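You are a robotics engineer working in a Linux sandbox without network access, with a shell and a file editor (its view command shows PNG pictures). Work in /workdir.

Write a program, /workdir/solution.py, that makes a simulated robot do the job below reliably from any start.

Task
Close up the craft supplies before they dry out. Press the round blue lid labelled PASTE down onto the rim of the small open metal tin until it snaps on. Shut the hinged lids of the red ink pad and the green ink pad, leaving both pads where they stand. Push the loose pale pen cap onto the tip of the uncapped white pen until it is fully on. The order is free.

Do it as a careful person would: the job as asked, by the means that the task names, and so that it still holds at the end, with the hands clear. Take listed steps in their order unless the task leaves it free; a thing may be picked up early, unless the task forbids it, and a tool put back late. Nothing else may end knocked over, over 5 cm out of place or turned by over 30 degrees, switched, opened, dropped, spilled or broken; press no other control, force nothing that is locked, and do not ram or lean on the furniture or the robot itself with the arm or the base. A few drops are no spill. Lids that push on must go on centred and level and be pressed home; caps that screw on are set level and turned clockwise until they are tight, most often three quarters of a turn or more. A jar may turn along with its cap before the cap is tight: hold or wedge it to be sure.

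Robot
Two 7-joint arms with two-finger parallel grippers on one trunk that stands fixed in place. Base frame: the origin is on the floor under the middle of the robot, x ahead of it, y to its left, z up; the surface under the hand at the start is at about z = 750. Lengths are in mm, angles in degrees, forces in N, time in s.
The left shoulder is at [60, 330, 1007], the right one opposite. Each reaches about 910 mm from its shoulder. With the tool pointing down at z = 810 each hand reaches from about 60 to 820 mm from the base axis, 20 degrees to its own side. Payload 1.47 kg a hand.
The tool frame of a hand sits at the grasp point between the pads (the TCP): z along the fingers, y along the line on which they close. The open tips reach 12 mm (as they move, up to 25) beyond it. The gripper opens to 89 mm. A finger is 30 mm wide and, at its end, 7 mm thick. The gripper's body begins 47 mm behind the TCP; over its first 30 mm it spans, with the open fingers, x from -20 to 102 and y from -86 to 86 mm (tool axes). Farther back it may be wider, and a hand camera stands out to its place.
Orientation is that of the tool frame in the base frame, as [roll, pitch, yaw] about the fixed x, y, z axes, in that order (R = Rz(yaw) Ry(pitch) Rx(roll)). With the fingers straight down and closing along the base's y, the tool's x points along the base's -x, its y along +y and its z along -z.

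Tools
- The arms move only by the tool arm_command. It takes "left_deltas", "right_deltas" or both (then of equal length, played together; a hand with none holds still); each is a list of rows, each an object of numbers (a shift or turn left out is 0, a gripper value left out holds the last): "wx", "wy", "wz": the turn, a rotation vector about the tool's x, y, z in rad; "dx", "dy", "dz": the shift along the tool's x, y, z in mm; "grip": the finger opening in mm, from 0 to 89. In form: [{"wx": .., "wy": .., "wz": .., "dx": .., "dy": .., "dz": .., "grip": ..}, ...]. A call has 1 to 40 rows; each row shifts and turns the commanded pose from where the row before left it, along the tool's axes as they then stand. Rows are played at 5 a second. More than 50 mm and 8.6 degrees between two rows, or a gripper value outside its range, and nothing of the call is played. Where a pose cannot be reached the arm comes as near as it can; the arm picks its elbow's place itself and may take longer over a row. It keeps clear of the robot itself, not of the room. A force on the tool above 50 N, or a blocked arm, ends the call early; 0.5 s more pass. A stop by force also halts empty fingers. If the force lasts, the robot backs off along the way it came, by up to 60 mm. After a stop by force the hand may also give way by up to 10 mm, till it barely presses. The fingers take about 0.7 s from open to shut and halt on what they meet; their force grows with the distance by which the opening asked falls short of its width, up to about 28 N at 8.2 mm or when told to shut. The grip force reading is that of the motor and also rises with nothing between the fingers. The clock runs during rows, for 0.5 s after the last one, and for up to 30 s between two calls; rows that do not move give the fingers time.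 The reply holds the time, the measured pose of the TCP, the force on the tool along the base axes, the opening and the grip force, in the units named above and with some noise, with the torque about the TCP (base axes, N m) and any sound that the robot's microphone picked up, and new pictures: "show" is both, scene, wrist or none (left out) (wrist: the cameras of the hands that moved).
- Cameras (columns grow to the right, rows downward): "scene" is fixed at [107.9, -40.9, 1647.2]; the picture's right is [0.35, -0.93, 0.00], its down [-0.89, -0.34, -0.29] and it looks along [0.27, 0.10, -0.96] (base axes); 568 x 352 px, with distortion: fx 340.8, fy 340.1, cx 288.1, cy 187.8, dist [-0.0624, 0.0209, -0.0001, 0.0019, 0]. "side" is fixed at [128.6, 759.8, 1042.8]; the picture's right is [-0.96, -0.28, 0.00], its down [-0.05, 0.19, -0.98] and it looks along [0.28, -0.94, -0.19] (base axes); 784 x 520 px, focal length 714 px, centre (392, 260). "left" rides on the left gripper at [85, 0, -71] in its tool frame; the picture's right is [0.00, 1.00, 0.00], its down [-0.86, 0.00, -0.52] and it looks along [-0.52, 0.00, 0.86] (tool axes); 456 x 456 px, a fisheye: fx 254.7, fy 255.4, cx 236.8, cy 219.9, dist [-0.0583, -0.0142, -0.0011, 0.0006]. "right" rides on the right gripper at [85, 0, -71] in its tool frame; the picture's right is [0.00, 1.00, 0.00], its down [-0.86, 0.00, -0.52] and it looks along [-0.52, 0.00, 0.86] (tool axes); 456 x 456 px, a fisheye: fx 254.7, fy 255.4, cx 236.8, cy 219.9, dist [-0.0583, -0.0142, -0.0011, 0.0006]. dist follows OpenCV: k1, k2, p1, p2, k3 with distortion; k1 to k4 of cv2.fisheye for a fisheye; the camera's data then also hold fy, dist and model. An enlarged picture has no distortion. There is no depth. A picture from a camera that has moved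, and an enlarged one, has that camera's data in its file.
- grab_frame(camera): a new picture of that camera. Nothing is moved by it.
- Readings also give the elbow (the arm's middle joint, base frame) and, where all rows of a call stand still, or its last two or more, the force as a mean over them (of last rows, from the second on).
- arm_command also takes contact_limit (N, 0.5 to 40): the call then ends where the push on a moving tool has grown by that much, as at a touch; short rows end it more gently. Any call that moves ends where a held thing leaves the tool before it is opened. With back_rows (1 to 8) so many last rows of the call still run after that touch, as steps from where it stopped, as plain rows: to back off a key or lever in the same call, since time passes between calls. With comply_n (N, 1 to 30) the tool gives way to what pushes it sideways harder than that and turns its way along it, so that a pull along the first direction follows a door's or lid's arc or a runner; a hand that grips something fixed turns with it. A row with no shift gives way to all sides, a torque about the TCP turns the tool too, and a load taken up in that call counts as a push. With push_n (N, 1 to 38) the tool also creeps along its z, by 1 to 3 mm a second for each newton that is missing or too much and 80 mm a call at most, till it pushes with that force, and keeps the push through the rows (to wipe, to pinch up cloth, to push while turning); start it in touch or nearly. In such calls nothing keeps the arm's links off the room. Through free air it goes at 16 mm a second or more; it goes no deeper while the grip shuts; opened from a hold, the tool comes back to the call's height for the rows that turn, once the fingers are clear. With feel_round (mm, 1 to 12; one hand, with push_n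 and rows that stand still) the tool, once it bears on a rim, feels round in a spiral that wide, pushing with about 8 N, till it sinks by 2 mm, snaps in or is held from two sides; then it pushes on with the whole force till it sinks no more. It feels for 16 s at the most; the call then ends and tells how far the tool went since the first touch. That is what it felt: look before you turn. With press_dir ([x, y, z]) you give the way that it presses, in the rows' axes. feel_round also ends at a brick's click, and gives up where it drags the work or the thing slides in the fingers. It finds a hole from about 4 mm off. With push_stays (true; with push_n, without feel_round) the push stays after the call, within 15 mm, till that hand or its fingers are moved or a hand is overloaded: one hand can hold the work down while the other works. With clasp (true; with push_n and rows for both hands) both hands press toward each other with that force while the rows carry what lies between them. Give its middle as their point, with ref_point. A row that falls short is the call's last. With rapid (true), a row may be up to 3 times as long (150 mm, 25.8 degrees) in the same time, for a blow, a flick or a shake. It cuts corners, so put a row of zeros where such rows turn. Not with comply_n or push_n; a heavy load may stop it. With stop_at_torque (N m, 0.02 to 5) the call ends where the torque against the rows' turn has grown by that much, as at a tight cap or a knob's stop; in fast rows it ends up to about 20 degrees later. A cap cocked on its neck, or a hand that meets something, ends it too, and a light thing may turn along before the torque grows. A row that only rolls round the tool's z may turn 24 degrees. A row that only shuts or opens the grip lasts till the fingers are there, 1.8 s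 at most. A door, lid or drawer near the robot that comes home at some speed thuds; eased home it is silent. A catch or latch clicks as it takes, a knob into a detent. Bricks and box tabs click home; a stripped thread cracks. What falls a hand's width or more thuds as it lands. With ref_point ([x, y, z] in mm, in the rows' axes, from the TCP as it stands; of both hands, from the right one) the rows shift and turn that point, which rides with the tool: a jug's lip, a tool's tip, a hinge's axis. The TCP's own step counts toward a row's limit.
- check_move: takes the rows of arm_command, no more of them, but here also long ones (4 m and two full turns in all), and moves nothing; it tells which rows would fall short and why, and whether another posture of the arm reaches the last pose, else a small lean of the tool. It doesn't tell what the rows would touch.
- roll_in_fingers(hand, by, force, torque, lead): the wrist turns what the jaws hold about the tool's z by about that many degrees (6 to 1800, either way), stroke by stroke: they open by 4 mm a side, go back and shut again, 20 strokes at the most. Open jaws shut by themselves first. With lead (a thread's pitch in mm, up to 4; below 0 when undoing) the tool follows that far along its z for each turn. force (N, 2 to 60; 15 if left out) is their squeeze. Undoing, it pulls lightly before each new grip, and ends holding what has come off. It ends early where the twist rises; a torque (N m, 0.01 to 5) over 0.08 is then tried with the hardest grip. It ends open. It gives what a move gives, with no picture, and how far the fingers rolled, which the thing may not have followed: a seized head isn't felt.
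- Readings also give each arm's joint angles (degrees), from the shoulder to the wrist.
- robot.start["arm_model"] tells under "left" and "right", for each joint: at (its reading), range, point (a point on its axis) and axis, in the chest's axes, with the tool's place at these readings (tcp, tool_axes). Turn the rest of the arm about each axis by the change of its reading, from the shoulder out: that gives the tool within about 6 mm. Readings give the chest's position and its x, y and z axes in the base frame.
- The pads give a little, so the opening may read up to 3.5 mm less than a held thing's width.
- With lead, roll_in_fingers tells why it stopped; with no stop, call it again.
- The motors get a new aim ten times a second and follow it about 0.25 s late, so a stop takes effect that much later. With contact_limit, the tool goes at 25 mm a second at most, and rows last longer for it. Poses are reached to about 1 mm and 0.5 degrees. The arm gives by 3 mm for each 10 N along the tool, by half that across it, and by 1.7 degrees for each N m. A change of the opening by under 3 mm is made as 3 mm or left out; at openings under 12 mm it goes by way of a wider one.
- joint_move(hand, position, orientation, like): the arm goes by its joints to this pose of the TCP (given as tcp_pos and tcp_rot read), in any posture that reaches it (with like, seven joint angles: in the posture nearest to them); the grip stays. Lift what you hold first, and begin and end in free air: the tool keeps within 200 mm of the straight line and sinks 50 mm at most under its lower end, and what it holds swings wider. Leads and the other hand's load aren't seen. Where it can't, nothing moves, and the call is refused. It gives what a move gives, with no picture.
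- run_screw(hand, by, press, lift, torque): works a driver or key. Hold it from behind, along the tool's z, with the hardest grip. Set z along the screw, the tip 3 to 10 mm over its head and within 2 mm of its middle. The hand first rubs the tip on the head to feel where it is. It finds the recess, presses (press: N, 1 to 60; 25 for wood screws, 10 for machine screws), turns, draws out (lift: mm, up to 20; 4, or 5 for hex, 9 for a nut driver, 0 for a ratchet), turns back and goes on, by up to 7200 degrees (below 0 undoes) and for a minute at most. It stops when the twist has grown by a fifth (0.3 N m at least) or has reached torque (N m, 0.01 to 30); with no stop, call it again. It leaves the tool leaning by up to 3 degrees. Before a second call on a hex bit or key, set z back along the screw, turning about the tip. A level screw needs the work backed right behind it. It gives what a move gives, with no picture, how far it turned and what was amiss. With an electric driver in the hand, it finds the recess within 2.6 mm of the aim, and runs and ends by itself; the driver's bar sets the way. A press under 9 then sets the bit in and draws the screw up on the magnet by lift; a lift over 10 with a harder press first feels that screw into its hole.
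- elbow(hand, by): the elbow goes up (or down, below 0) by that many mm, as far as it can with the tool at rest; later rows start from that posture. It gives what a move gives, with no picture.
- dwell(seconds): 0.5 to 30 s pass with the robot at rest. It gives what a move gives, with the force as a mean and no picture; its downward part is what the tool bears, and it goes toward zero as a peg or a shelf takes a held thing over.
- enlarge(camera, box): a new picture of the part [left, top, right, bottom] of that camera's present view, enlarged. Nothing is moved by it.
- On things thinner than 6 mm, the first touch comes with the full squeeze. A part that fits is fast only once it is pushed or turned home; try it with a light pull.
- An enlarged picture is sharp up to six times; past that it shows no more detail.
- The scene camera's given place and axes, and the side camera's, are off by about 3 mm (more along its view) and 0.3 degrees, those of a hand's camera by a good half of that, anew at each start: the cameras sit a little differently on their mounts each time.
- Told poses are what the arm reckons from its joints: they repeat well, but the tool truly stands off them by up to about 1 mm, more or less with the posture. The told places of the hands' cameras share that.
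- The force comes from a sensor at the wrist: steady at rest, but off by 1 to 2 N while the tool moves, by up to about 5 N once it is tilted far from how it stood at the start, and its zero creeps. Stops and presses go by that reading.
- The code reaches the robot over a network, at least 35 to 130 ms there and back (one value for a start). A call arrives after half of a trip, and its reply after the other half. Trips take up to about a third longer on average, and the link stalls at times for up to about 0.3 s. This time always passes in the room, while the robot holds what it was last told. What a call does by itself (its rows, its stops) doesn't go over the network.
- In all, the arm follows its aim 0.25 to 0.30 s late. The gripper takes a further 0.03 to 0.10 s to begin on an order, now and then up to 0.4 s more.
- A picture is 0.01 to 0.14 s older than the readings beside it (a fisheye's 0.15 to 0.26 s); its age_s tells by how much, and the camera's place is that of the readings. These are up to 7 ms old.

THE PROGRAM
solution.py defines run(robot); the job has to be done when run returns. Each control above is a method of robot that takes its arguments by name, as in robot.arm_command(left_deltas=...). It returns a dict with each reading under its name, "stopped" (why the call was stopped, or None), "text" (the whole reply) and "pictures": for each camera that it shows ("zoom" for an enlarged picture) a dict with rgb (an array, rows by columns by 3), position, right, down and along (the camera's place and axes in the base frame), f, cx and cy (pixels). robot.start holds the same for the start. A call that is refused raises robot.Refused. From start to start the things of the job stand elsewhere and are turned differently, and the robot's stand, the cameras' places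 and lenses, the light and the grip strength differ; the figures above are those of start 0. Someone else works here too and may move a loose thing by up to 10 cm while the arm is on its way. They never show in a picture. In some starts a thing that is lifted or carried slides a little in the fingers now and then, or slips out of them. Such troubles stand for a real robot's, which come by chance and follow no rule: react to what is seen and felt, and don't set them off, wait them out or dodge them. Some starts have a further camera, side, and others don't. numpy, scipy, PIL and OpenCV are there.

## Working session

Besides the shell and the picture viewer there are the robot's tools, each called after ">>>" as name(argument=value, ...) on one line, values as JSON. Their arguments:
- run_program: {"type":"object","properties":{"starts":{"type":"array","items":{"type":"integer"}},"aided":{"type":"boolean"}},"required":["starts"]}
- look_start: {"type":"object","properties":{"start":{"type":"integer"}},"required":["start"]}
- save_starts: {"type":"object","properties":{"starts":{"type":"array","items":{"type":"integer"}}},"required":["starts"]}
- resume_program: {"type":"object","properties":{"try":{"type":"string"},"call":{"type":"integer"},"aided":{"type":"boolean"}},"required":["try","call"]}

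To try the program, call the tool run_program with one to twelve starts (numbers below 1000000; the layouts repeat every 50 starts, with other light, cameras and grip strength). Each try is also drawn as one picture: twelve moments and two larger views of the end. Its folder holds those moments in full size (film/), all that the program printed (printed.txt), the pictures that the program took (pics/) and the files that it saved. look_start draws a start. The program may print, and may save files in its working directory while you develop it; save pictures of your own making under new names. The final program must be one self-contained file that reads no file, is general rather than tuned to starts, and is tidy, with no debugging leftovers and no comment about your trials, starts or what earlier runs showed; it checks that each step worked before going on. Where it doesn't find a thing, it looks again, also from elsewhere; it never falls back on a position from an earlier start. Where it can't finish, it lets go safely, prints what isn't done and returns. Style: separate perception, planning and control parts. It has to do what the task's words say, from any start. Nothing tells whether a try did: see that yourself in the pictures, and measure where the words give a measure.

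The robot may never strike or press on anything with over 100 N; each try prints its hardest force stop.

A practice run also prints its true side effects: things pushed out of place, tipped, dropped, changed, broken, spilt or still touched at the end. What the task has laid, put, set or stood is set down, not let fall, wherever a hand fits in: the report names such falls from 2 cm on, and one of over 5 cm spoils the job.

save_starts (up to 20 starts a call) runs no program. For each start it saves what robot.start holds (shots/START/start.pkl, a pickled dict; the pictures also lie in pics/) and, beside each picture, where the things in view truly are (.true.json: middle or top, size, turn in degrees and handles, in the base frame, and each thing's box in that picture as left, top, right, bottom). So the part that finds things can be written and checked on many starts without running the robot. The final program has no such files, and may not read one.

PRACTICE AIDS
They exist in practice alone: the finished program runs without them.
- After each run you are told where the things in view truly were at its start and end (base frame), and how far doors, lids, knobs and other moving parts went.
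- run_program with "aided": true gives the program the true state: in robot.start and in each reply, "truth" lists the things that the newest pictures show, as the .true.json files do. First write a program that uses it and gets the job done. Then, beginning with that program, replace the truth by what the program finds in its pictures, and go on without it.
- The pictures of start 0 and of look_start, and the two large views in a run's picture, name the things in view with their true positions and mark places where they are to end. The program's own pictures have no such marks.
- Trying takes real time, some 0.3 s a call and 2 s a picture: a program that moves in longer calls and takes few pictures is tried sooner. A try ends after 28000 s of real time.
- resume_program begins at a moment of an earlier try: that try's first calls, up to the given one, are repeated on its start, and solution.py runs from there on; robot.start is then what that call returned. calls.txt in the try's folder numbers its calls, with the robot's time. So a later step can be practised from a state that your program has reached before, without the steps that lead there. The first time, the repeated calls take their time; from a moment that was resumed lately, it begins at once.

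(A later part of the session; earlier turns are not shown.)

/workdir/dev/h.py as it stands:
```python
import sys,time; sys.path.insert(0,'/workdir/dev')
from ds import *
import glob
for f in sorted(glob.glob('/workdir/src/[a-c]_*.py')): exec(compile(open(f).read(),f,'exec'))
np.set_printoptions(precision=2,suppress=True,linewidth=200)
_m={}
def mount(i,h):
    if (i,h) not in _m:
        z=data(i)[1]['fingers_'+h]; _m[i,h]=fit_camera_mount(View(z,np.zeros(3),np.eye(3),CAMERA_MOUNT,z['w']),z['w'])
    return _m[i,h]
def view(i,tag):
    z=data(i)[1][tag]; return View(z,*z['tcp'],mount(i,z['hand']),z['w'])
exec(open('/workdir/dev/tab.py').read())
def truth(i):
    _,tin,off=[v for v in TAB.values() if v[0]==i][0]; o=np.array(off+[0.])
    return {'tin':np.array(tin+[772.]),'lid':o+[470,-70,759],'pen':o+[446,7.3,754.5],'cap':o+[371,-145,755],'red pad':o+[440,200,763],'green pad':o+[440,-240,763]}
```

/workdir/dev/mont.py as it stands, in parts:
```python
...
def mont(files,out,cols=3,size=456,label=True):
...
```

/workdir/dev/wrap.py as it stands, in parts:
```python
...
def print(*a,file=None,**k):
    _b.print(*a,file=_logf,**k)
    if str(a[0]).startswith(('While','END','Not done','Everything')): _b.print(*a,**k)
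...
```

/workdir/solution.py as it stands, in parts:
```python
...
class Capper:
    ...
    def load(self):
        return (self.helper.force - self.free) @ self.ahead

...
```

View /tmp/v1.png

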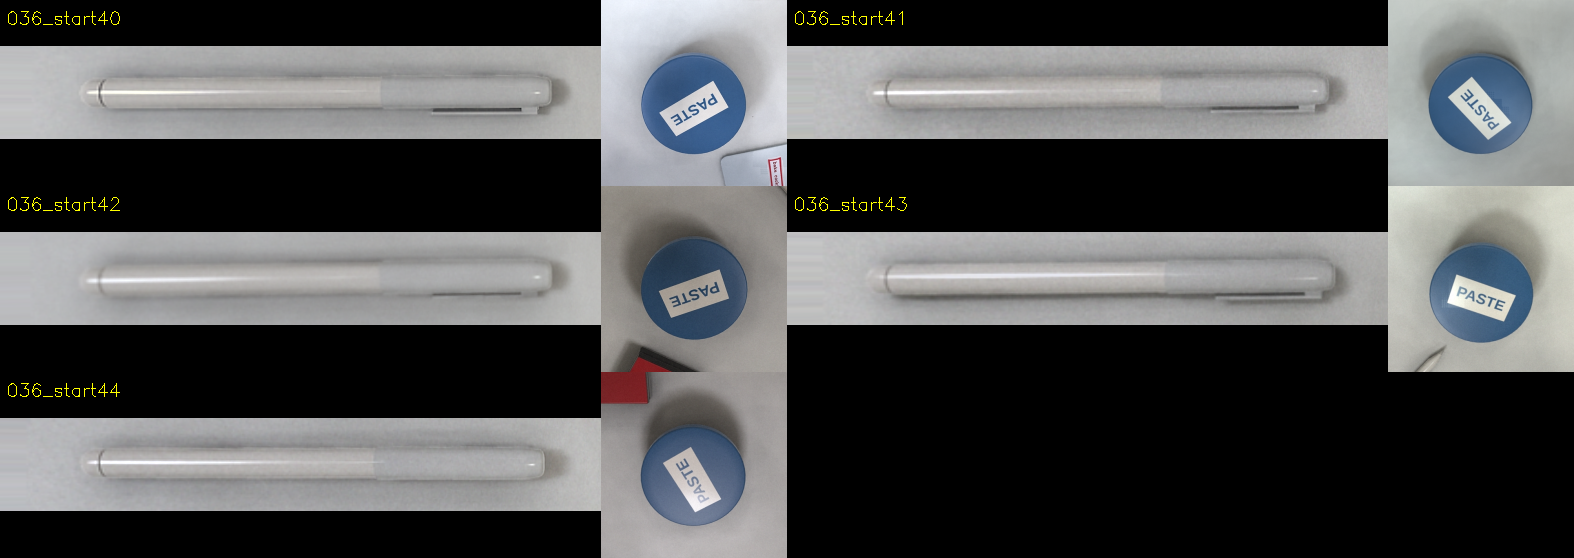

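View /tmp/v2.png

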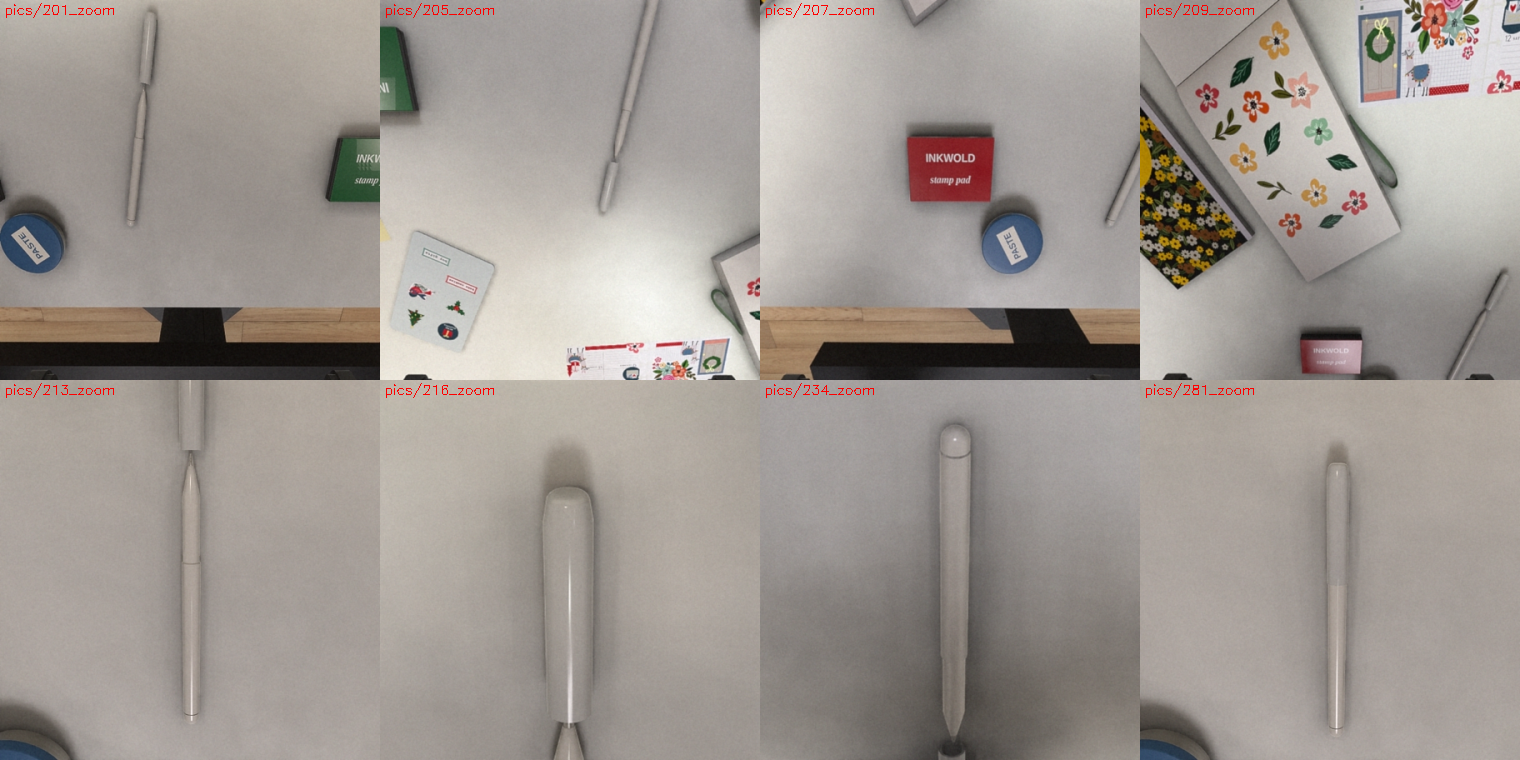

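>>> run_program(starts=[45,46,47,48,49])

```text
start 45: the program ran to its end; ended at 291 s after 191 calls; force stops 0; side effects: none; picture: runs/037_start45/film.png
truly, at the start (base frame, mm): paste tin middle [608.0, 12.0, 761.0], turned 75.0 degrees; lid of the red ink pad middle [479.0, 200.0, 789.0], turned to 95.0 degrees (shut 0.0, open 125.0); lid of the green ink pad middle [478.0, -240.0, 789.0], turned to 95.0 degrees (shut 0.0, open 125.0); white pen middle [446.0, 7.0, 754.0], turned -102.0 degrees; red ink pad middle [440.0, 200.0, 756.0], turned -90.0 degrees; leaf sticker middle [630.0, 201.0, 771.0], its own corners [[623.0, 214.0, 771.0], [623.0, 197.0, 770.0], [637.0, 187.0, 771.0], [636.0, 204.0, 771.0]], 100% lying open; pink flower sticker middle [649.0, 175.0, 771.0], its own corners [[641.0, 188.0, 771.0], [637.0, 168.0, 770.0], [657.0, 163.0, 771.0], [660.0, 183.0, 771.0]], 100% lying open; orange flower sticker middle [627.0, 244.0, 771.0], its own corners [[614.0, 252.0, 771.0], [612.0, 239.0, 771.0], [638.0, 235.0, 771.0], [636.0, 254.0, 771.0]], 100% lying open; green ink pad middle [440.0, -240.0, 756.0], turned -90.0 degrees; amber flower sticker middle [658.0, 217.0, 771.0], its own corners [[648.0, 229.0, 771.0], [646.0, 208.0, 771.0], [672.0, 211.0, 772.0], [669.0, 226.0, 772.0]], 100% lying open; paste tin lid middle [470.0, -70.0, 754.0], turned -90.0 degrees; leaf sticker middle [688.0, 190.0, 772.0], its own corners [[682.0, 199.0, 772.0], [681.0, 176.0, 771.0], [693.0, 182.0, 772.0], [694.0, 203.0, 772.0]], 100% lying open; olive sprig sticker middle [663.0, 259.0, 772.0], its own corners [[655.0, 273.0, 772.0], [653.0, 244.0, 772.0], [670.0, 248.0, 772.0], [674.0, 273.0, 772.0]], 100% lying open; green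 elastic of the sticker book middle [691.0, 152.0, 755.0], its own corners [[665.0, 142.0, 751.0], [669.0, 130.0, 751.0], [684.0, 138.0, 752.0], [728.0, 183.0, 759.0]], 61% lying open; scrap of backing paper middle [585.0, -285.0, 751.0], its own corners [[565.0, -269.0, 752.0], [573.0, -308.0, 752.0], [605.0, -301.0, 751.0], [596.0, -262.0, 751.0]], 100% lying open; flower sticker book middle [684.0, 234.0, 761.0], turned -59.0 degrees
truly, at the end (base frame, mm): paste tin middle [608.0, 13.0, 761.0], turned 75.0 degrees; lid of the red ink pad middle [438.0, 200.0, 765.0], turned to -0.0 degrees (shut 0.0, open 125.0); lid of the green ink pad middle [438.0, -240.0, 765.0], turned to -0.0 degrees (shut 0.0, open 125.0); white pen middle [438.0, 7.0, 755.0], turned -100.0 degrees; green ink pad middle [438.0, -240.0, 756.0], turned -90.0 degrees; red ink pad middle [438.0, 200.0, 756.0], turned -90.0 degrees; scrap of backing paper middle [585.0, -285.0, 751.0], its own corners [[565.0, -269.0, 752.0], [573.0, -308.0, 752.0], [605.0, -301.0, 751.0], [596.0, -262.0, 751.0]], 100% lying open; scrap of backing paper middle [610.0, -330.0, 751.0], its own corners [[594.0, -305.0, 752.0], [581.0, -323.0, 752.0], [626.0, -355.0, 753.0], [639.0, -337.0, 753.0]], 100% lying open; cover of the dark sticker book middle [659.0, 397.0, 760.0], turned to -0.0 degrees (shut 0.0, open 183.0); dark sticker book middle [659.0, 396.0, 755.0], turned -57.0 degrees; orange flower sticker middle [627.0, 244.0, 771.0], its own corners [[614.0, 252.0, 771.0], [612.0, 239.0, 771.0], [638.0, 235.0, 771.0], [636.0, 254.0, 771.0]], 100% lying open; olive sprig sticker middle [663.0, 259.0, 772.0], its own corners [[655.0, 273.0, 772.0], [653.0, 244.0, 772.0], [670.0, 248.0, 772.0], [674.0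, 273.0, 772.0]], 100% lying open; buy gifts sticker middle [617.0, -213.0, 753.0], its own corners [[616.0, -200.0, 753.0], [605.0, -229.0, 753.0], [618.0, -225.0, 753.0], [630.0, -196.0, 753.0]], 100% lying open; leaf sticker middle [630.0, 201.0, 771.0], its own corners [[623.0, 214.0, 771.0], [623.0, 197.0, 770.0], [637.0, 187.0, 771.0], [636.0, 204.0, 771.0]], 100% lying open; red gift tag middle [620.0, 600.0, 751.0], turned -82.0 degrees; amber flower sticker middle [690.0, 286.0, 773.0], its own corners [[680.0, 296.0, 773.0], [680.0, 276.0, 772.0], [700.0, 276.0, 773.0], [705.0, 290.0, 773.0]], 100% lying open
truly, parts that move: lid of the red ink pad turns from 0 (shut) to 125 (open) degrees: 95 at the start, -0 to 95 on the way, -0 at the end; lid of the green ink pad turns from 0 (shut) to 125 (open) degrees: 95 at the start, -0 to 95 on the way, -0 at the end; cover of the dark sticker book turns from 0 (shut) to 183 (open) degrees: -0 at the start, -0 to -0 on the way, -0 at the end
Done shutting the green ink pad (heard: click).
Done shutting the red ink pad (heard: click).
Done closing the paste tin (heard: snap).
Done capping the pen (heard: snap).
Everything is closed.

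start 46: the program ran to its end; ended at 336 s after 230 calls; force stops 0; side effects: none; picture: runs/037_start46/film.png
truly, at the start (base frame, mm): paste tin middle [699.0, -61.0, 761.0], turned -26.0 degrees; lid of the red ink pad middle [479.0, 200.0, 789.0], turned to 95.0 degrees (shut 0.0, open 125.0); lid of the green ink pad middle [478.0, -240.0, 789.0], turned to 95.0 degrees (shut 0.0, open 125.0); white pen middle [446.0, 7.0, 754.0], turned -102.0 degrees; red ink pad middle [440.0, 200.0, 756.0], turned -90.0 degrees; green ink pad middle [440.0, -240.0, 756.0], turned -90.0 degrees; white pen cap middle [371.0, -145.0, 755.0], turned -180.0 degrees; paste tin lid middle [470.0, -70.0, 754.0], turned -90.0 degrees; leaf sticker middle [630.0, 201.0, 771.0], its own corners [[623.0, 214.0, 771.0], [623.0, 197.0, 770.0], [637.0, 187.0, 771.0], [636.0, 204.0, 771.0]], 100% lying open; pink flower sticker middle [649.0, 175.0, 771.0], its own corners [[641.0, 188.0, 771.0], [637.0, 168.0, 770.0], [657.0, 163.0, 771.0], [660.0, 183.0, 771.0]], 100% lying open; orange flower sticker middle [627.0, 244.0, 771.0], its own corners [[614.0, 252.0, 771.0], [612.0, 239.0, 771.0], [638.0, 235.0, 771.0], [636.0, 254.0, 771.0]], 100% lying open; scrap of backing paper middle [585.0, -285.0, 751.0], its own corners [[565.0, -269.0, 752.0], [573.0, -308.0, 752.0], [605.0, -301.0, 751.0], [596.0, -262.0, 751.0]], 100% lying open; amber flower sticker middle [658.0, 217.0, 771.0], its own corners [[648.0, 229.0, 771.0], [646.0, 208.0, 771.0], [672.0, 211.0, 772.0], [669.0, 226.0, 772.0]], 100% lying open; buy gifts sticker middle [617.0, -213.0, 753.0], its own corners [[616.0, -200.0, 753.0], [605.0, -229.0, 753.0], [618.0, -225.0, 753.0], [630.0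, -196.0, 753.0]], 100% lying open; leaf sticker middle [688.0, 190.0, 772.0], its own corners [[682.0, 199.0, 772.0], [681.0, 176.0, 771.0], [693.0, 182.0, 772.0], [694.0, 203.0, 772.0]], 100% lying open; olive sprig sticker middle [663.0, 259.0, 772.0], its own corners [[655.0, 273.0, 772.0], [653.0, 244.0, 772.0], [670.0, 248.0, 772.0], [674.0, 273.0, 772.0]], 100% lying open
truly, at the end (base frame, mm): paste tin middle [700.0, -61.0, 761.0], turned -26.0 degrees; lid of the red ink pad middle [439.0, 200.0, 765.0], turned to -0.0 degrees (shut 0.0, open 125.0); lid of the green ink pad middle [438.0, -240.0, 765.0], turned to -0.0 degrees (shut 0.0, open 125.0); white pen middle [440.0, 6.0, 755.0], turned 77.0 degrees; green ink pad middle [438.0, -240.0, 756.0], turned -90.0 degrees; red ink pad middle [439.0, 200.0, 756.0], turned -90.0 degrees; scrap of backing paper middle [585.0, -285.0, 751.0], its own corners [[565.0, -269.0, 752.0], [573.0, -308.0, 752.0], [605.0, -301.0, 751.0], [596.0, -262.0, 751.0]], 100% lying open; scrap of backing paper middle [610.0, -330.0, 751.0], its own corners [[594.0, -305.0, 752.0], [581.0, -323.0, 752.0], [626.0, -355.0, 753.0], [639.0, -337.0, 753.0]], 100% lying open; cover of the dark sticker book middle [659.0, 397.0, 760.0], turned to -0.0 degrees (shut 0.0, open 183.0); dark sticker book middle [659.0, 396.0, 755.0], turned -57.0 degrees; orange flower sticker middle [627.0, 244.0, 771.0], its own corners [[614.0, 252.0, 771.0], [612.0, 239.0, 771.0], [638.0, 235.0, 771.0], [636.0, 254.0, 771.0]], 100% lying open; buy gifts sticker middle [617.0, -213.0, 753.0], its own corners [[616.0, -200.0, 753.0], [605.0, -229.0, 753.0], [618.0, -225.0, 753.0], [630.0, -196.0, 753.0]], 100% lying open; olive sprig sticker middle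 [663.0, 259.0, 772.0], its own corners [[655.0, 273.0, 772.0], [653.0, 244.0, 772.0], [670.0, 248.0, 772.0], [674.0, 273.0, 772.0]], 100% lying open; leaf sticker middle [630.0, 201.0, 771.0], its own corners [[623.0, 214.0, 771.0], [623.0, 197.0, 770.0], [637.0, 187.0, 771.0], [636.0, 204.0, 771.0]], 100% lying open; red gift tag middle [620.0, 600.0, 751.0], turned -82.0 degrees; amber flower sticker middle [690.0, 286.0, 773.0], its own corners [[680.0, 296.0, 773.0], [680.0, 276.0, 772.0], [700.0, 276.0, 773.0], [705.0, 290.0, 773.0]], 100% lying open
truly, parts that move: lid of the red ink pad turns from 0 (shut) to 125 (open) degrees: 95 at the start, -0 to 95 on the way, -0 at the end; lid of the green ink pad turns from 0 (shut) to 125 (open) degrees: 95 at the start, -0 to 95 on the way, -0 at the end; cover of the dark sticker book turns from 0 (shut) to 183 (open) degrees: -0 at the start, -0 to -0 on the way, -0 at the end
Done shutting the green ink pad (heard: click).
Done shutting the red ink pad (heard: click).
While closing the paste tin: the lid isn't in the fingers.
Done closing the paste tin (heard: snap).
While capping the pen: the cap isn't in the fingers.
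Done capping the pen (heard: snap).
Everything is closed.

start 47: the program ran to its end; ended at 287 s after 186 calls; force stops 0; side effects: none; picture: runs/037_start47/film.png
truly, at the start (base frame, mm): paste tin middle [345.0, 148.0, 761.0], turned 67.0 degrees; lid of the red ink pad middle [479.0, 200.0, 789.0], turned to 95.0 degrees (shut 0.0, open 125.0); lid of the green ink pad middle [478.0, -240.0, 789.0], turned to 95.0 degrees (shut 0.0, open 125.0); white pen middle [446.0, 7.0, 754.0], turned -102.0 degrees; red ink pad middle [440.0, 200.0, 756.0], turned -90.0 degrees; green ink pad middle [440.0, -240.0, 756.0], turned -90.0 degrees; white pen cap middle [371.0, -145.0, 755.0], turned -180.0 degrees; paste tin lid middle [470.0, -70.0, 754.0], turned -90.0 degrees; leaf sticker middle [630.0, 201.0, 771.0], its own corners [[623.0, 214.0, 771.0], [623.0, 197.0, 770.0], [637.0, 187.0, 771.0], [636.0, 204.0, 771.0]], 100% lying open; orange flower sticker middle [627.0, 244.0, 771.0], its own corners [[614.0, 252.0, 771.0], [612.0, 239.0, 771.0], [638.0, 235.0, 771.0], [636.0, 254.0, 771.0]], 100% lying open; pink flower sticker middle [649.0, 175.0, 771.0], its own corners [[641.0, 188.0, 771.0], [637.0, 168.0, 770.0], [657.0, 163.0, 771.0], [660.0, 183.0, 771.0]], 100% lying open; scrap of backing paper middle [585.0, -285.0, 751.0], its own corners [[565.0, -269.0, 752.0], [573.0, -308.0, 752.0], [605.0, -301.0, 751.0], [596.0, -262.0, 751.0]], 100% lying open; amber flower sticker middle [658.0, 217.0, 771.0], its own corners [[648.0, 229.0, 771.0], [646.0, 208.0, 771.0], [672.0, 211.0, 772.0], [669.0, 226.0, 772.0]], 100% lying open; buy gifts sticker middle [617.0, -213.0, 753.0], its own corners [[616.0, -200.0, 753.0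], [605.0, -229.0, 753.0], [618.0, -225.0, 753.0], [630.0, -196.0, 753.0]], 100% lying open; olive sprig sticker middle [663.0, 259.0, 772.0], its own corners [[655.0, 273.0, 772.0], [653.0, 244.0, 772.0], [670.0, 248.0, 772.0], [674.0, 273.0, 772.0]], 100% lying open; leaf sticker middle [688.0, 190.0, 772.0], its own corners [[682.0, 199.0, 772.0], [681.0, 176.0, 771.0], [693.0, 182.0, 772.0], [694.0, 203.0, 772.0]], 100% lying open
truly, at the end (base frame, mm): paste tin middle [346.0, 148.0, 761.0], turned 67.0 degrees; lid of the red ink pad middle [439.0, 200.0, 765.0], turned to -0.0 degrees (shut 0.0, open 125.0); lid of the green ink pad middle [438.0, -240.0, 765.0], turned to -0.0 degrees (shut 0.0, open 125.0); white pen middle [437.0, 6.0, 755.0], turned -101.0 degrees; green ink pad middle [438.0, -240.0, 756.0], turned -90.0 degrees; red ink pad middle [439.0, 200.0, 756.0], turned -90.0 degrees; scrap of backing paper middle [585.0, -285.0, 751.0], its own corners [[565.0, -269.0, 752.0], [573.0, -308.0, 752.0], [605.0, -301.0, 751.0], [596.0, -262.0, 751.0]], 100% lying open; paste tin lid middle [346.0, 148.0, 771.0], turned 20.0 degrees; scrap of backing paper middle [610.0, -330.0, 751.0], its own corners [[594.0, -305.0, 752.0], [581.0, -323.0, 752.0], [626.0, -355.0, 753.0], [639.0, -337.0, 753.0]], 100% lying open; cover of the dark sticker book middle [659.0, 397.0, 760.0], turned to -0.0 degrees (shut 0.0, open 183.0); dark sticker book middle [659.0, 396.0, 755.0], turned -57.0 degrees; orange flower sticker middle [627.0, 244.0, 771.0], its own corners [[614.0, 252.0, 771.0], [612.0, 239.0, 771.0], [638.0, 235.0, 771.0], [636.0, 254.0, 771.0]], 100% lying open; buy gifts sticker middle [617.0, -213.0, 753.0], its own corners [[616.0, -200.0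, 753.0], [605.0, -229.0, 753.0], [618.0, -225.0, 753.0], [630.0, -196.0, 753.0]], 100% lying open; olive sprig sticker middle [663.0, 259.0, 772.0], its own corners [[655.0, 273.0, 772.0], [653.0, 244.0, 772.0], [670.0, 248.0, 772.0], [674.0, 273.0, 772.0]], 100% lying open; leaf sticker middle [630.0, 201.0, 771.0], its own corners [[623.0, 214.0, 771.0], [623.0, 197.0, 770.0], [637.0, 187.0, 771.0], [636.0, 204.0, 771.0]], 100% lying open; red gift tag middle [620.0, 600.0, 751.0], turned -82.0 degrees
truly, parts that move: lid of the red ink pad turns from 0 (shut) to 125 (open) degrees: 95 at the start, -0 to 95 on the way, -0 at the end; lid of the green ink pad turns from 0 (shut) to 125 (open) degrees: 95 at the start, 0 to 95 on the way, -0 at the end; cover of the dark sticker book turns from 0 (shut) to 183 (open) degrees: -0 at the start, -0 to -0 on the way, -0 at the end
Done shutting the green ink pad (heard: click).
Done shutting the red ink pad (heard: click).
Done closing the paste tin (heard: snap).
Done capping the pen (heard: snap).
Everything is closed.

start 48: the program ran to its end; ended at 368 s after 251 calls; force stops 0; side effects: none; picture: runs/037_start48/film.png
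truly, at the start (base frame, mm): paste tin middle [646.0, -112.0, 761.0], turned 72.0 degrees; lid of the red ink pad middle [479.0, 150.0, 789.0], turned to 95.0 degrees (shut 0.0, open 125.0); lid of the green ink pad middle [478.0, -290.0, 789.0], turned to 95.0 degrees (shut 0.0, open 125.0); white pen middle [446.0, -43.0, 754.0], turned -102.0 degrees; red ink pad middle [440.0, 150.0, 756.0], turned -90.0 degrees; leaf sticker middle [630.0, 151.0, 771.0], its own corners [[623.0, 164.0, 771.0], [623.0, 147.0, 770.0], [637.0, 137.0, 771.0], [636.0, 154.0, 771.0]], 100% lying open; pink flower sticker middle [649.0, 125.0, 771.0], its own corners [[641.0, 138.0, 771.0], [637.0, 118.0, 770.0], [657.0, 113.0, 771.0], [660.0, 133.0, 771.0]], 100% lying open; orange flower sticker middle [627.0, 194.0, 771.0], its own corners [[614.0, 202.0, 771.0], [612.0, 189.0, 771.0], [638.0, 185.0, 771.0], [636.0, 204.0, 771.0]], 100% lying open; paste tin lid middle [470.0, -120.0, 754.0], turned -90.0 degrees; amber flower sticker middle [658.0, 167.0, 771.0], its own corners [[648.0, 179.0, 771.0], [646.0, 158.0, 771.0], [672.0, 161.0, 772.0], [669.0, 176.0, 772.0]], 100% lying open; white pen cap middle [371.0, -195.0, 755.0], turned -180.0 degrees; green ink pad middle [440.0, -290.0, 756.0], turned -90.0 degrees; leaf sticker middle [688.0, 140.0, 772.0], its own corners [[682.0, 149.0, 772.0], [681.0, 126.0, 771.0], [693.0, 132.0, 772.0], [694.0, 153.0, 772.0]], 100% lying open; olive sprig sticker middle [663.0, 209.0, 772.0], its own corners [[655.0, 223.0, 772.0], [653.0, 194.0, 772.0], [670.0, 198.0, 772.0], [674.0, 223.0, 772.0]], 100% lying open; green elastic of the sticker book middle [691.0, 102.0, 755.0], its own corners [[665.0, 92.0, 751.0], [669.0, 80.0, 751.0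], [684.0, 88.0, 752.0], [728.0, 133.0, 759.0]], 61% lying open; flower sticker book middle [684.0, 184.0, 761.0], turned -59.0 degrees
truly, at the end (base frame, mm): paste tin middle [646.0, -112.0, 761.0], turned 72.0 degrees; lid of the red ink pad middle [439.0, 150.0, 765.0], turned to -0.0 degrees (shut 0.0, open 125.0); lid of the green ink pad middle [438.0, -290.0, 765.0], turned to -0.0 degrees (shut 0.0, open 125.0); white pen middle [437.0, -42.0, 755.0], turned -101.0 degrees; green ink pad middle [438.0, -290.0, 756.0], turned -90.0 degrees; scrap of backing paper middle [585.0, -335.0, 751.0], its own corners [[565.0, -319.0, 752.0], [573.0, -358.0, 752.0], [605.0, -351.0, 751.0], [596.0, -312.0, 751.0]], 100% lying open; scrap of backing paper middle [610.0, -380.0, 751.0], its own corners [[594.0, -355.0, 752.0], [581.0, -373.0, 752.0], [626.0, -405.0, 753.0], [638.0, -387.0, 753.0]], 100% lying open; red ink pad middle [439.0, 150.0, 756.0], turned -90.0 degrees; buy gifts sticker middle [617.0, -263.0, 753.0], its own corners [[616.0, -250.0, 753.0], [605.0, -279.0, 753.0], [618.0, -275.0, 753.0], [630.0, -246.0, 753.0]], 100% lying open; cover of the dark sticker book middle [659.0, 347.0, 760.0], turned to -0.0 degrees (shut 0.0, open 183.0); dark sticker book middle [659.0, 346.0, 755.0], turned -57.0 degrees; red gift tag middle [620.0, 550.0, 751.0], turned -82.0 degrees; robin sticker middle [665.0, -291.0, 753.0], its own corners [[653.0, -281.0, 753.0], [654.0, -308.0, 753.0], [674.0, -305.0, 753.0], [675.0, -277.0, 753.0]], 100% lying open; orange flower sticker middle [627.0, 194.0, 771.0], its own corners [[614.0, 202.0, 771.0], [612.0, 189.0, 771.0], [638.0, 185.0, 771.0], [636.0, 204.0, 771.0]], 100% lying open; bake cookies sticker middle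 [654.0, -239.0, 753.0], its own corners [[654.0, -224.0, 753.0], [640.0, -259.0, 753.0], [654.0, -253.0, 753.0], [668.0, -218.0, 753.0]], 100% lying open; sticker palette board middle [674.0, -271.0, 751.0], turned -117.0 degrees
truly, parts that move: lid of the red ink pad turns from 0 (shut) to 125 (open) degrees: 95 at the start, -0 to 95 on the way, -0 at the end; lid of the green ink pad turns from 0 (shut) to 125 (open) degrees: 95 at the start, -0 to 95 on the way, -0 at the end; cover of the dark sticker book turns from 0 (shut) to 183 (open) degrees: -0 at the start, -0 to -0 on the way, -0 at the end; sprung leg of the tweezers turns from 0 (shut) to 4 (open) degrees: -0 at the start, -0 to -0 on the way, -0 at the end
Done shutting the green ink pad (heard: click).
Done shutting the red ink pad (heard: click).
Done closing the paste tin (heard: snap).
While capping the pen: the cap isn't in the fingers.
While capping the pen: the cap isn't in the fingers.
Done capping the pen (heard: snap).
Everything is closed.

start 49: the program ran to its end; ended at 303 s after 188 calls; force stops 0; side effects: none; picture: runs/037_start49/film.png
truly, at the start (base frame, mm): paste tin middle [606.0, 89.0, 761.0], turned 148.0 degrees; lid of the red ink pad middle [429.0, 250.0, 789.0], turned to 95.0 degrees (shut 0.0, open 125.0); lid of the green ink pad middle [428.0, -190.0, 789.0], turned to 95.0 degrees (shut 0.0, open 125.0); white pen middle [396.0, 58.0, 754.0], turned -102.0 degrees; green ink pad middle [390.0, -190.0, 756.0], turned -90.0 degrees; red ink pad middle [390.0, 250.0, 756.0], turned -90.0 degrees; orange flower sticker middle [577.0, 294.0, 771.0], its own corners [[564.0, 302.0, 771.0], [562.0, 289.0, 771.0], [588.0,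 285.0, 771.0], [586.0, 304.0, 771.0]], 100% lying open; leaf sticker middle [580.0, 251.0, 771.0], its own corners [[573.0, 264.0, 771.0], [573.0, 247.0, 770.0], [587.0, 237.0, 771.0], [586.0, 254.0, 771.0]], 100% lying open; scrap of backing paper middle [535.0, -235.0, 751.0], its own corners [[515.0, -219.0, 752.0], [523.0, -258.0, 752.0], [555.0, -251.0, 751.0], [546.0, -212.0, 751.0]], 100% lying open; white pen cap middle [321.0, -95.0, 755.0], turned -180.0 degrees; amber flower sticker middle [608.0, 267.0, 771.0], its own corners [[598.0, 279.0, 771.0], [596.0, 258.0, 771.0], [622.0, 261.0, 772.0], [619.0, 276.0, 772.0]], 100% lying open; pink flower sticker middle [599.0, 225.0, 771.0], its own corners [[591.0, 238.0, 771.0], [587.0, 218.0, 770.0], [607.0, 213.0, 771.0], [610.0, 233.0, 771.0]], 100% lying open; buy gifts sticker middle [567.0, -163.0, 753.0], its own corners [[566.0, -150.0, 753.0], [555.0, -179.0, 753.0], [568.0, -175.0, 753.0], [580.0, -146.0, 753.0]], 100% lying open; olive sprig sticker middle [613.0, 309.0, 772.0], its own corners [[605.0, 323.0, 772.0], [603.0, 294.0, 772.0], [620.0, 298.0, 772.0], [624.0, 323.0, 772.0]], 100% lying open; scrap of backing paper middle [560.0, -280.0, 751.0], its own corners [[544.0, -255.0, 752.0], [531.0, -273.0, 752.0], [576.0, -305.0, 753.0], [589.0, -287.0, 753.0]], 100% lying open; paste tin lid middle [420.0, -20.0, 754.0], turned -90.0 degrees
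truly, at the end (base frame, mm): paste tin middle [607.0, 89.0, 761.0], turned 148.0 degrees; lid of the red ink pad middle [389.0, 250.0, 765.0], turned to -0.0 degrees (shut 0.0, open 125.0); lid of the green ink pad middle [390.0, -190.0, 765.0], turned to -0.0 degrees (shut 0.0, open 125.0); white pen middle [390.0, 56.0, 755.0], turned -100.0 degrees; red ink pad middle [389.0, 250.0, 756.0], turned -90.0 degrees; orange flower sticker middle [577.0, 294.0, 771.0], its own corners [[564.0, 302.0, 771.0], [562.0, 289.0, 771.0], [588.0, 285.0, 771.0], [586.0, 304.0, 771.0]], 100% lying open; green ink pad middle [390.0, -190.0, 756.0], turned -90.0 degrees; scrap of backing paper middle [560.0, -280.0, 751.0], its own corners [[544.0, -255.0, 752.0], [531.0, -273.0, 752.0], [576.0, -305.0, 753.0], [589.0, -287.0, 753.0]], 100% lying open; cover of the dark sticker book middle [609.0, 447.0, 760.0], turned to -0.0 degrees (shut 0.0, open 183.0); scrap of backing paper middle [535.0, -235.0, 751.0], its own corners [[515.0, -219.0, 752.0], [523.0, -258.0, 752.0], [555.0, -251.0, 751.0], [546.0, -212.0, 751.0]], 100% lying open; dark sticker book middle [609.0, 446.0, 755.0], turned -57.0 degrees; olive sprig sticker middle [613.0, 309.0, 772.0], its own corners [[605.0, 323.0, 772.0], [603.0, 294.0, 772.0], [620.0, 298.0, 772.0], [624.0, 323.0, 772.0]], 100% lying open; leaf sticker middle [580.0, 251.0, 771.0], its own corners [[573.0, 264.0, 771.0], [573.0, 247.0, 770.0], [587.0, 237.0, 771.0], [586.0, 254.0, 771.0]], 100% lying open; amber flower sticker middle [608.0, 267.0, 771.0], its own corners [[598.0, 279.0, 771.0], [596.0, 258.0, 771.0], [622.0, 261.0, 772.0], [619.0, 276.0, 772.0]], 100% lying open; amber flower sticker middle [640.0, 336.0, 773.0], its own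 corners [[630.0, 346.0, 773.0], [630.0, 326.0, 772.0], [650.0, 326.0, 773.0], [655.0, 340.0, 773.0]], 100% lying open; pink flower sticker middle [599.0, 225.0, 771.0], its own corners [[591.0, 238.0, 771.0], [587.0, 218.0, 770.0], [607.0, 213.0, 771.0], [610.0, 233.0, 771.0]], 100% lying open
truly, parts that move: lid of the red ink pad turns from 0 (shut) to 125 (open) degrees: 95 at the start, -0 to 95 on the way, -0 at the end; lid of the green ink pad turns from 0 (shut) to 125 (open) degrees: 95 at the start, -0 to 95 on the way, -0 at the end; cover of the dark sticker book turns from 0 (shut) to 183 (open) degrees: -0 at the start, -0 to -0 on the way, -0 at the end
Done shutting the green ink pad (heard: click).
Done shutting the red ink pad (heard: click).
Done closing the paste tin (heard: snap).
Done capping the pen (heard: snap).
Everything is closed.
```

```bash
cd /workdir && md5sum solution.py runs/037_start4*/solution.py runs/036_start40/solution.py | cut -c1-32 | uniq -c && python3 dev/verify.py runs/037_start4[5-9] && cp /tmp/m.png /tmp/v1.png && python3 - <<'EOF'
import glob,json,sys,cv2,numpy as np
sys.path.insert(0,'dev'); from mont import mont
out=[]
for d in ('46','48'):
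    fs=sorted(glob.glob(f'runs/037_start{d}/pics/*_zoom.png'))[13:]
    print(d,[(f.split('/')[-1][:3],[round(x) for x in json.load(open(f[:-3]+'json'))['position']]) for f in fs])
    out+= (fs+[np.zeros((10,10,3),np.uint8)]*24)[:24 if len(fs)>16 else 16]
mont(out,'/tmp/v2.png',8,195)
EOF
```

```text
      7 c05df5281728a8bd6f8c2a6fc3202a9f
037_start45 lid z 774.0 -> 772.6 (sank 1.4) tilt 0.8 | cap overlap 44.0
037_start46 lid z 777.5 -> 776.2 (sank 1.2) tilt 0.6 | cap overlap 42.8
037_start47 lid z 773.3 -> 772.0 (sank 1.3) tilt 0.8 | cap overlap 43.5
037_start48 lid z 778.4 -> 777.1 (sank 1.3) tilt 0.4 | cap overlap 42.5
037_start49 lid z 773.9 -> 772.7 (sank 1.2) tilt 0.7 | cap overlap 44.3
46 [('077', [731, -41, 942]), ('082', [521, -27, 927]), ('101', [522, -26, 927]), ('113', [702, -60, 875]), ('115', [782, -47, 876]), ('117', [782, -46, 867]), ('127', [763, -38, 946]), ('153', [764, -38, 946]), ('159', [370, 22, 969]), ('165', [513, -6, 970]), ('169', [369, -232, 920]), ('187', [512, -7, 969]), ('189', [546, -97, 919]), ('192', [572, -18, 1135]), ('196', [226, -19, 920]), ('200', [394, -22, 920]), ('220', [257, 46, 971]), ('264', [513, -5, 968])]
48 [('080', [677, -91, 942]), ('085', [530, -85, 927]), ('097', [649, -109, 875]), ('100', [726, -82, 876]), ('102', [726, -80, 868]), ('112', [711, -88, 946]), ('136', [711, -87, 946]), ('142', [373, -25, 969]), ('148', [513, -54, 970]), ('152', [371, -279, 920]), ('170', [512, -53, 969]), ('173', [542, -147, 920]), ('177', [418, -58, 920]), ('194', [483, -249, 1130]), ('196', [724, -249, 1130]), ('198', [485, 0, 1130]), ('202', [476, 1, 1130]), ('204', [483, 251, 1130]), ('206', [723, 251, 1130]), ('211', [513, -54, 970]), ('215', [501, -43, 920]), ('218', [572, -56, 1136]), ('222', [411, -243, 920]), ('241', [256, -4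, 970]), ('288', [512, -54, 968])]
```

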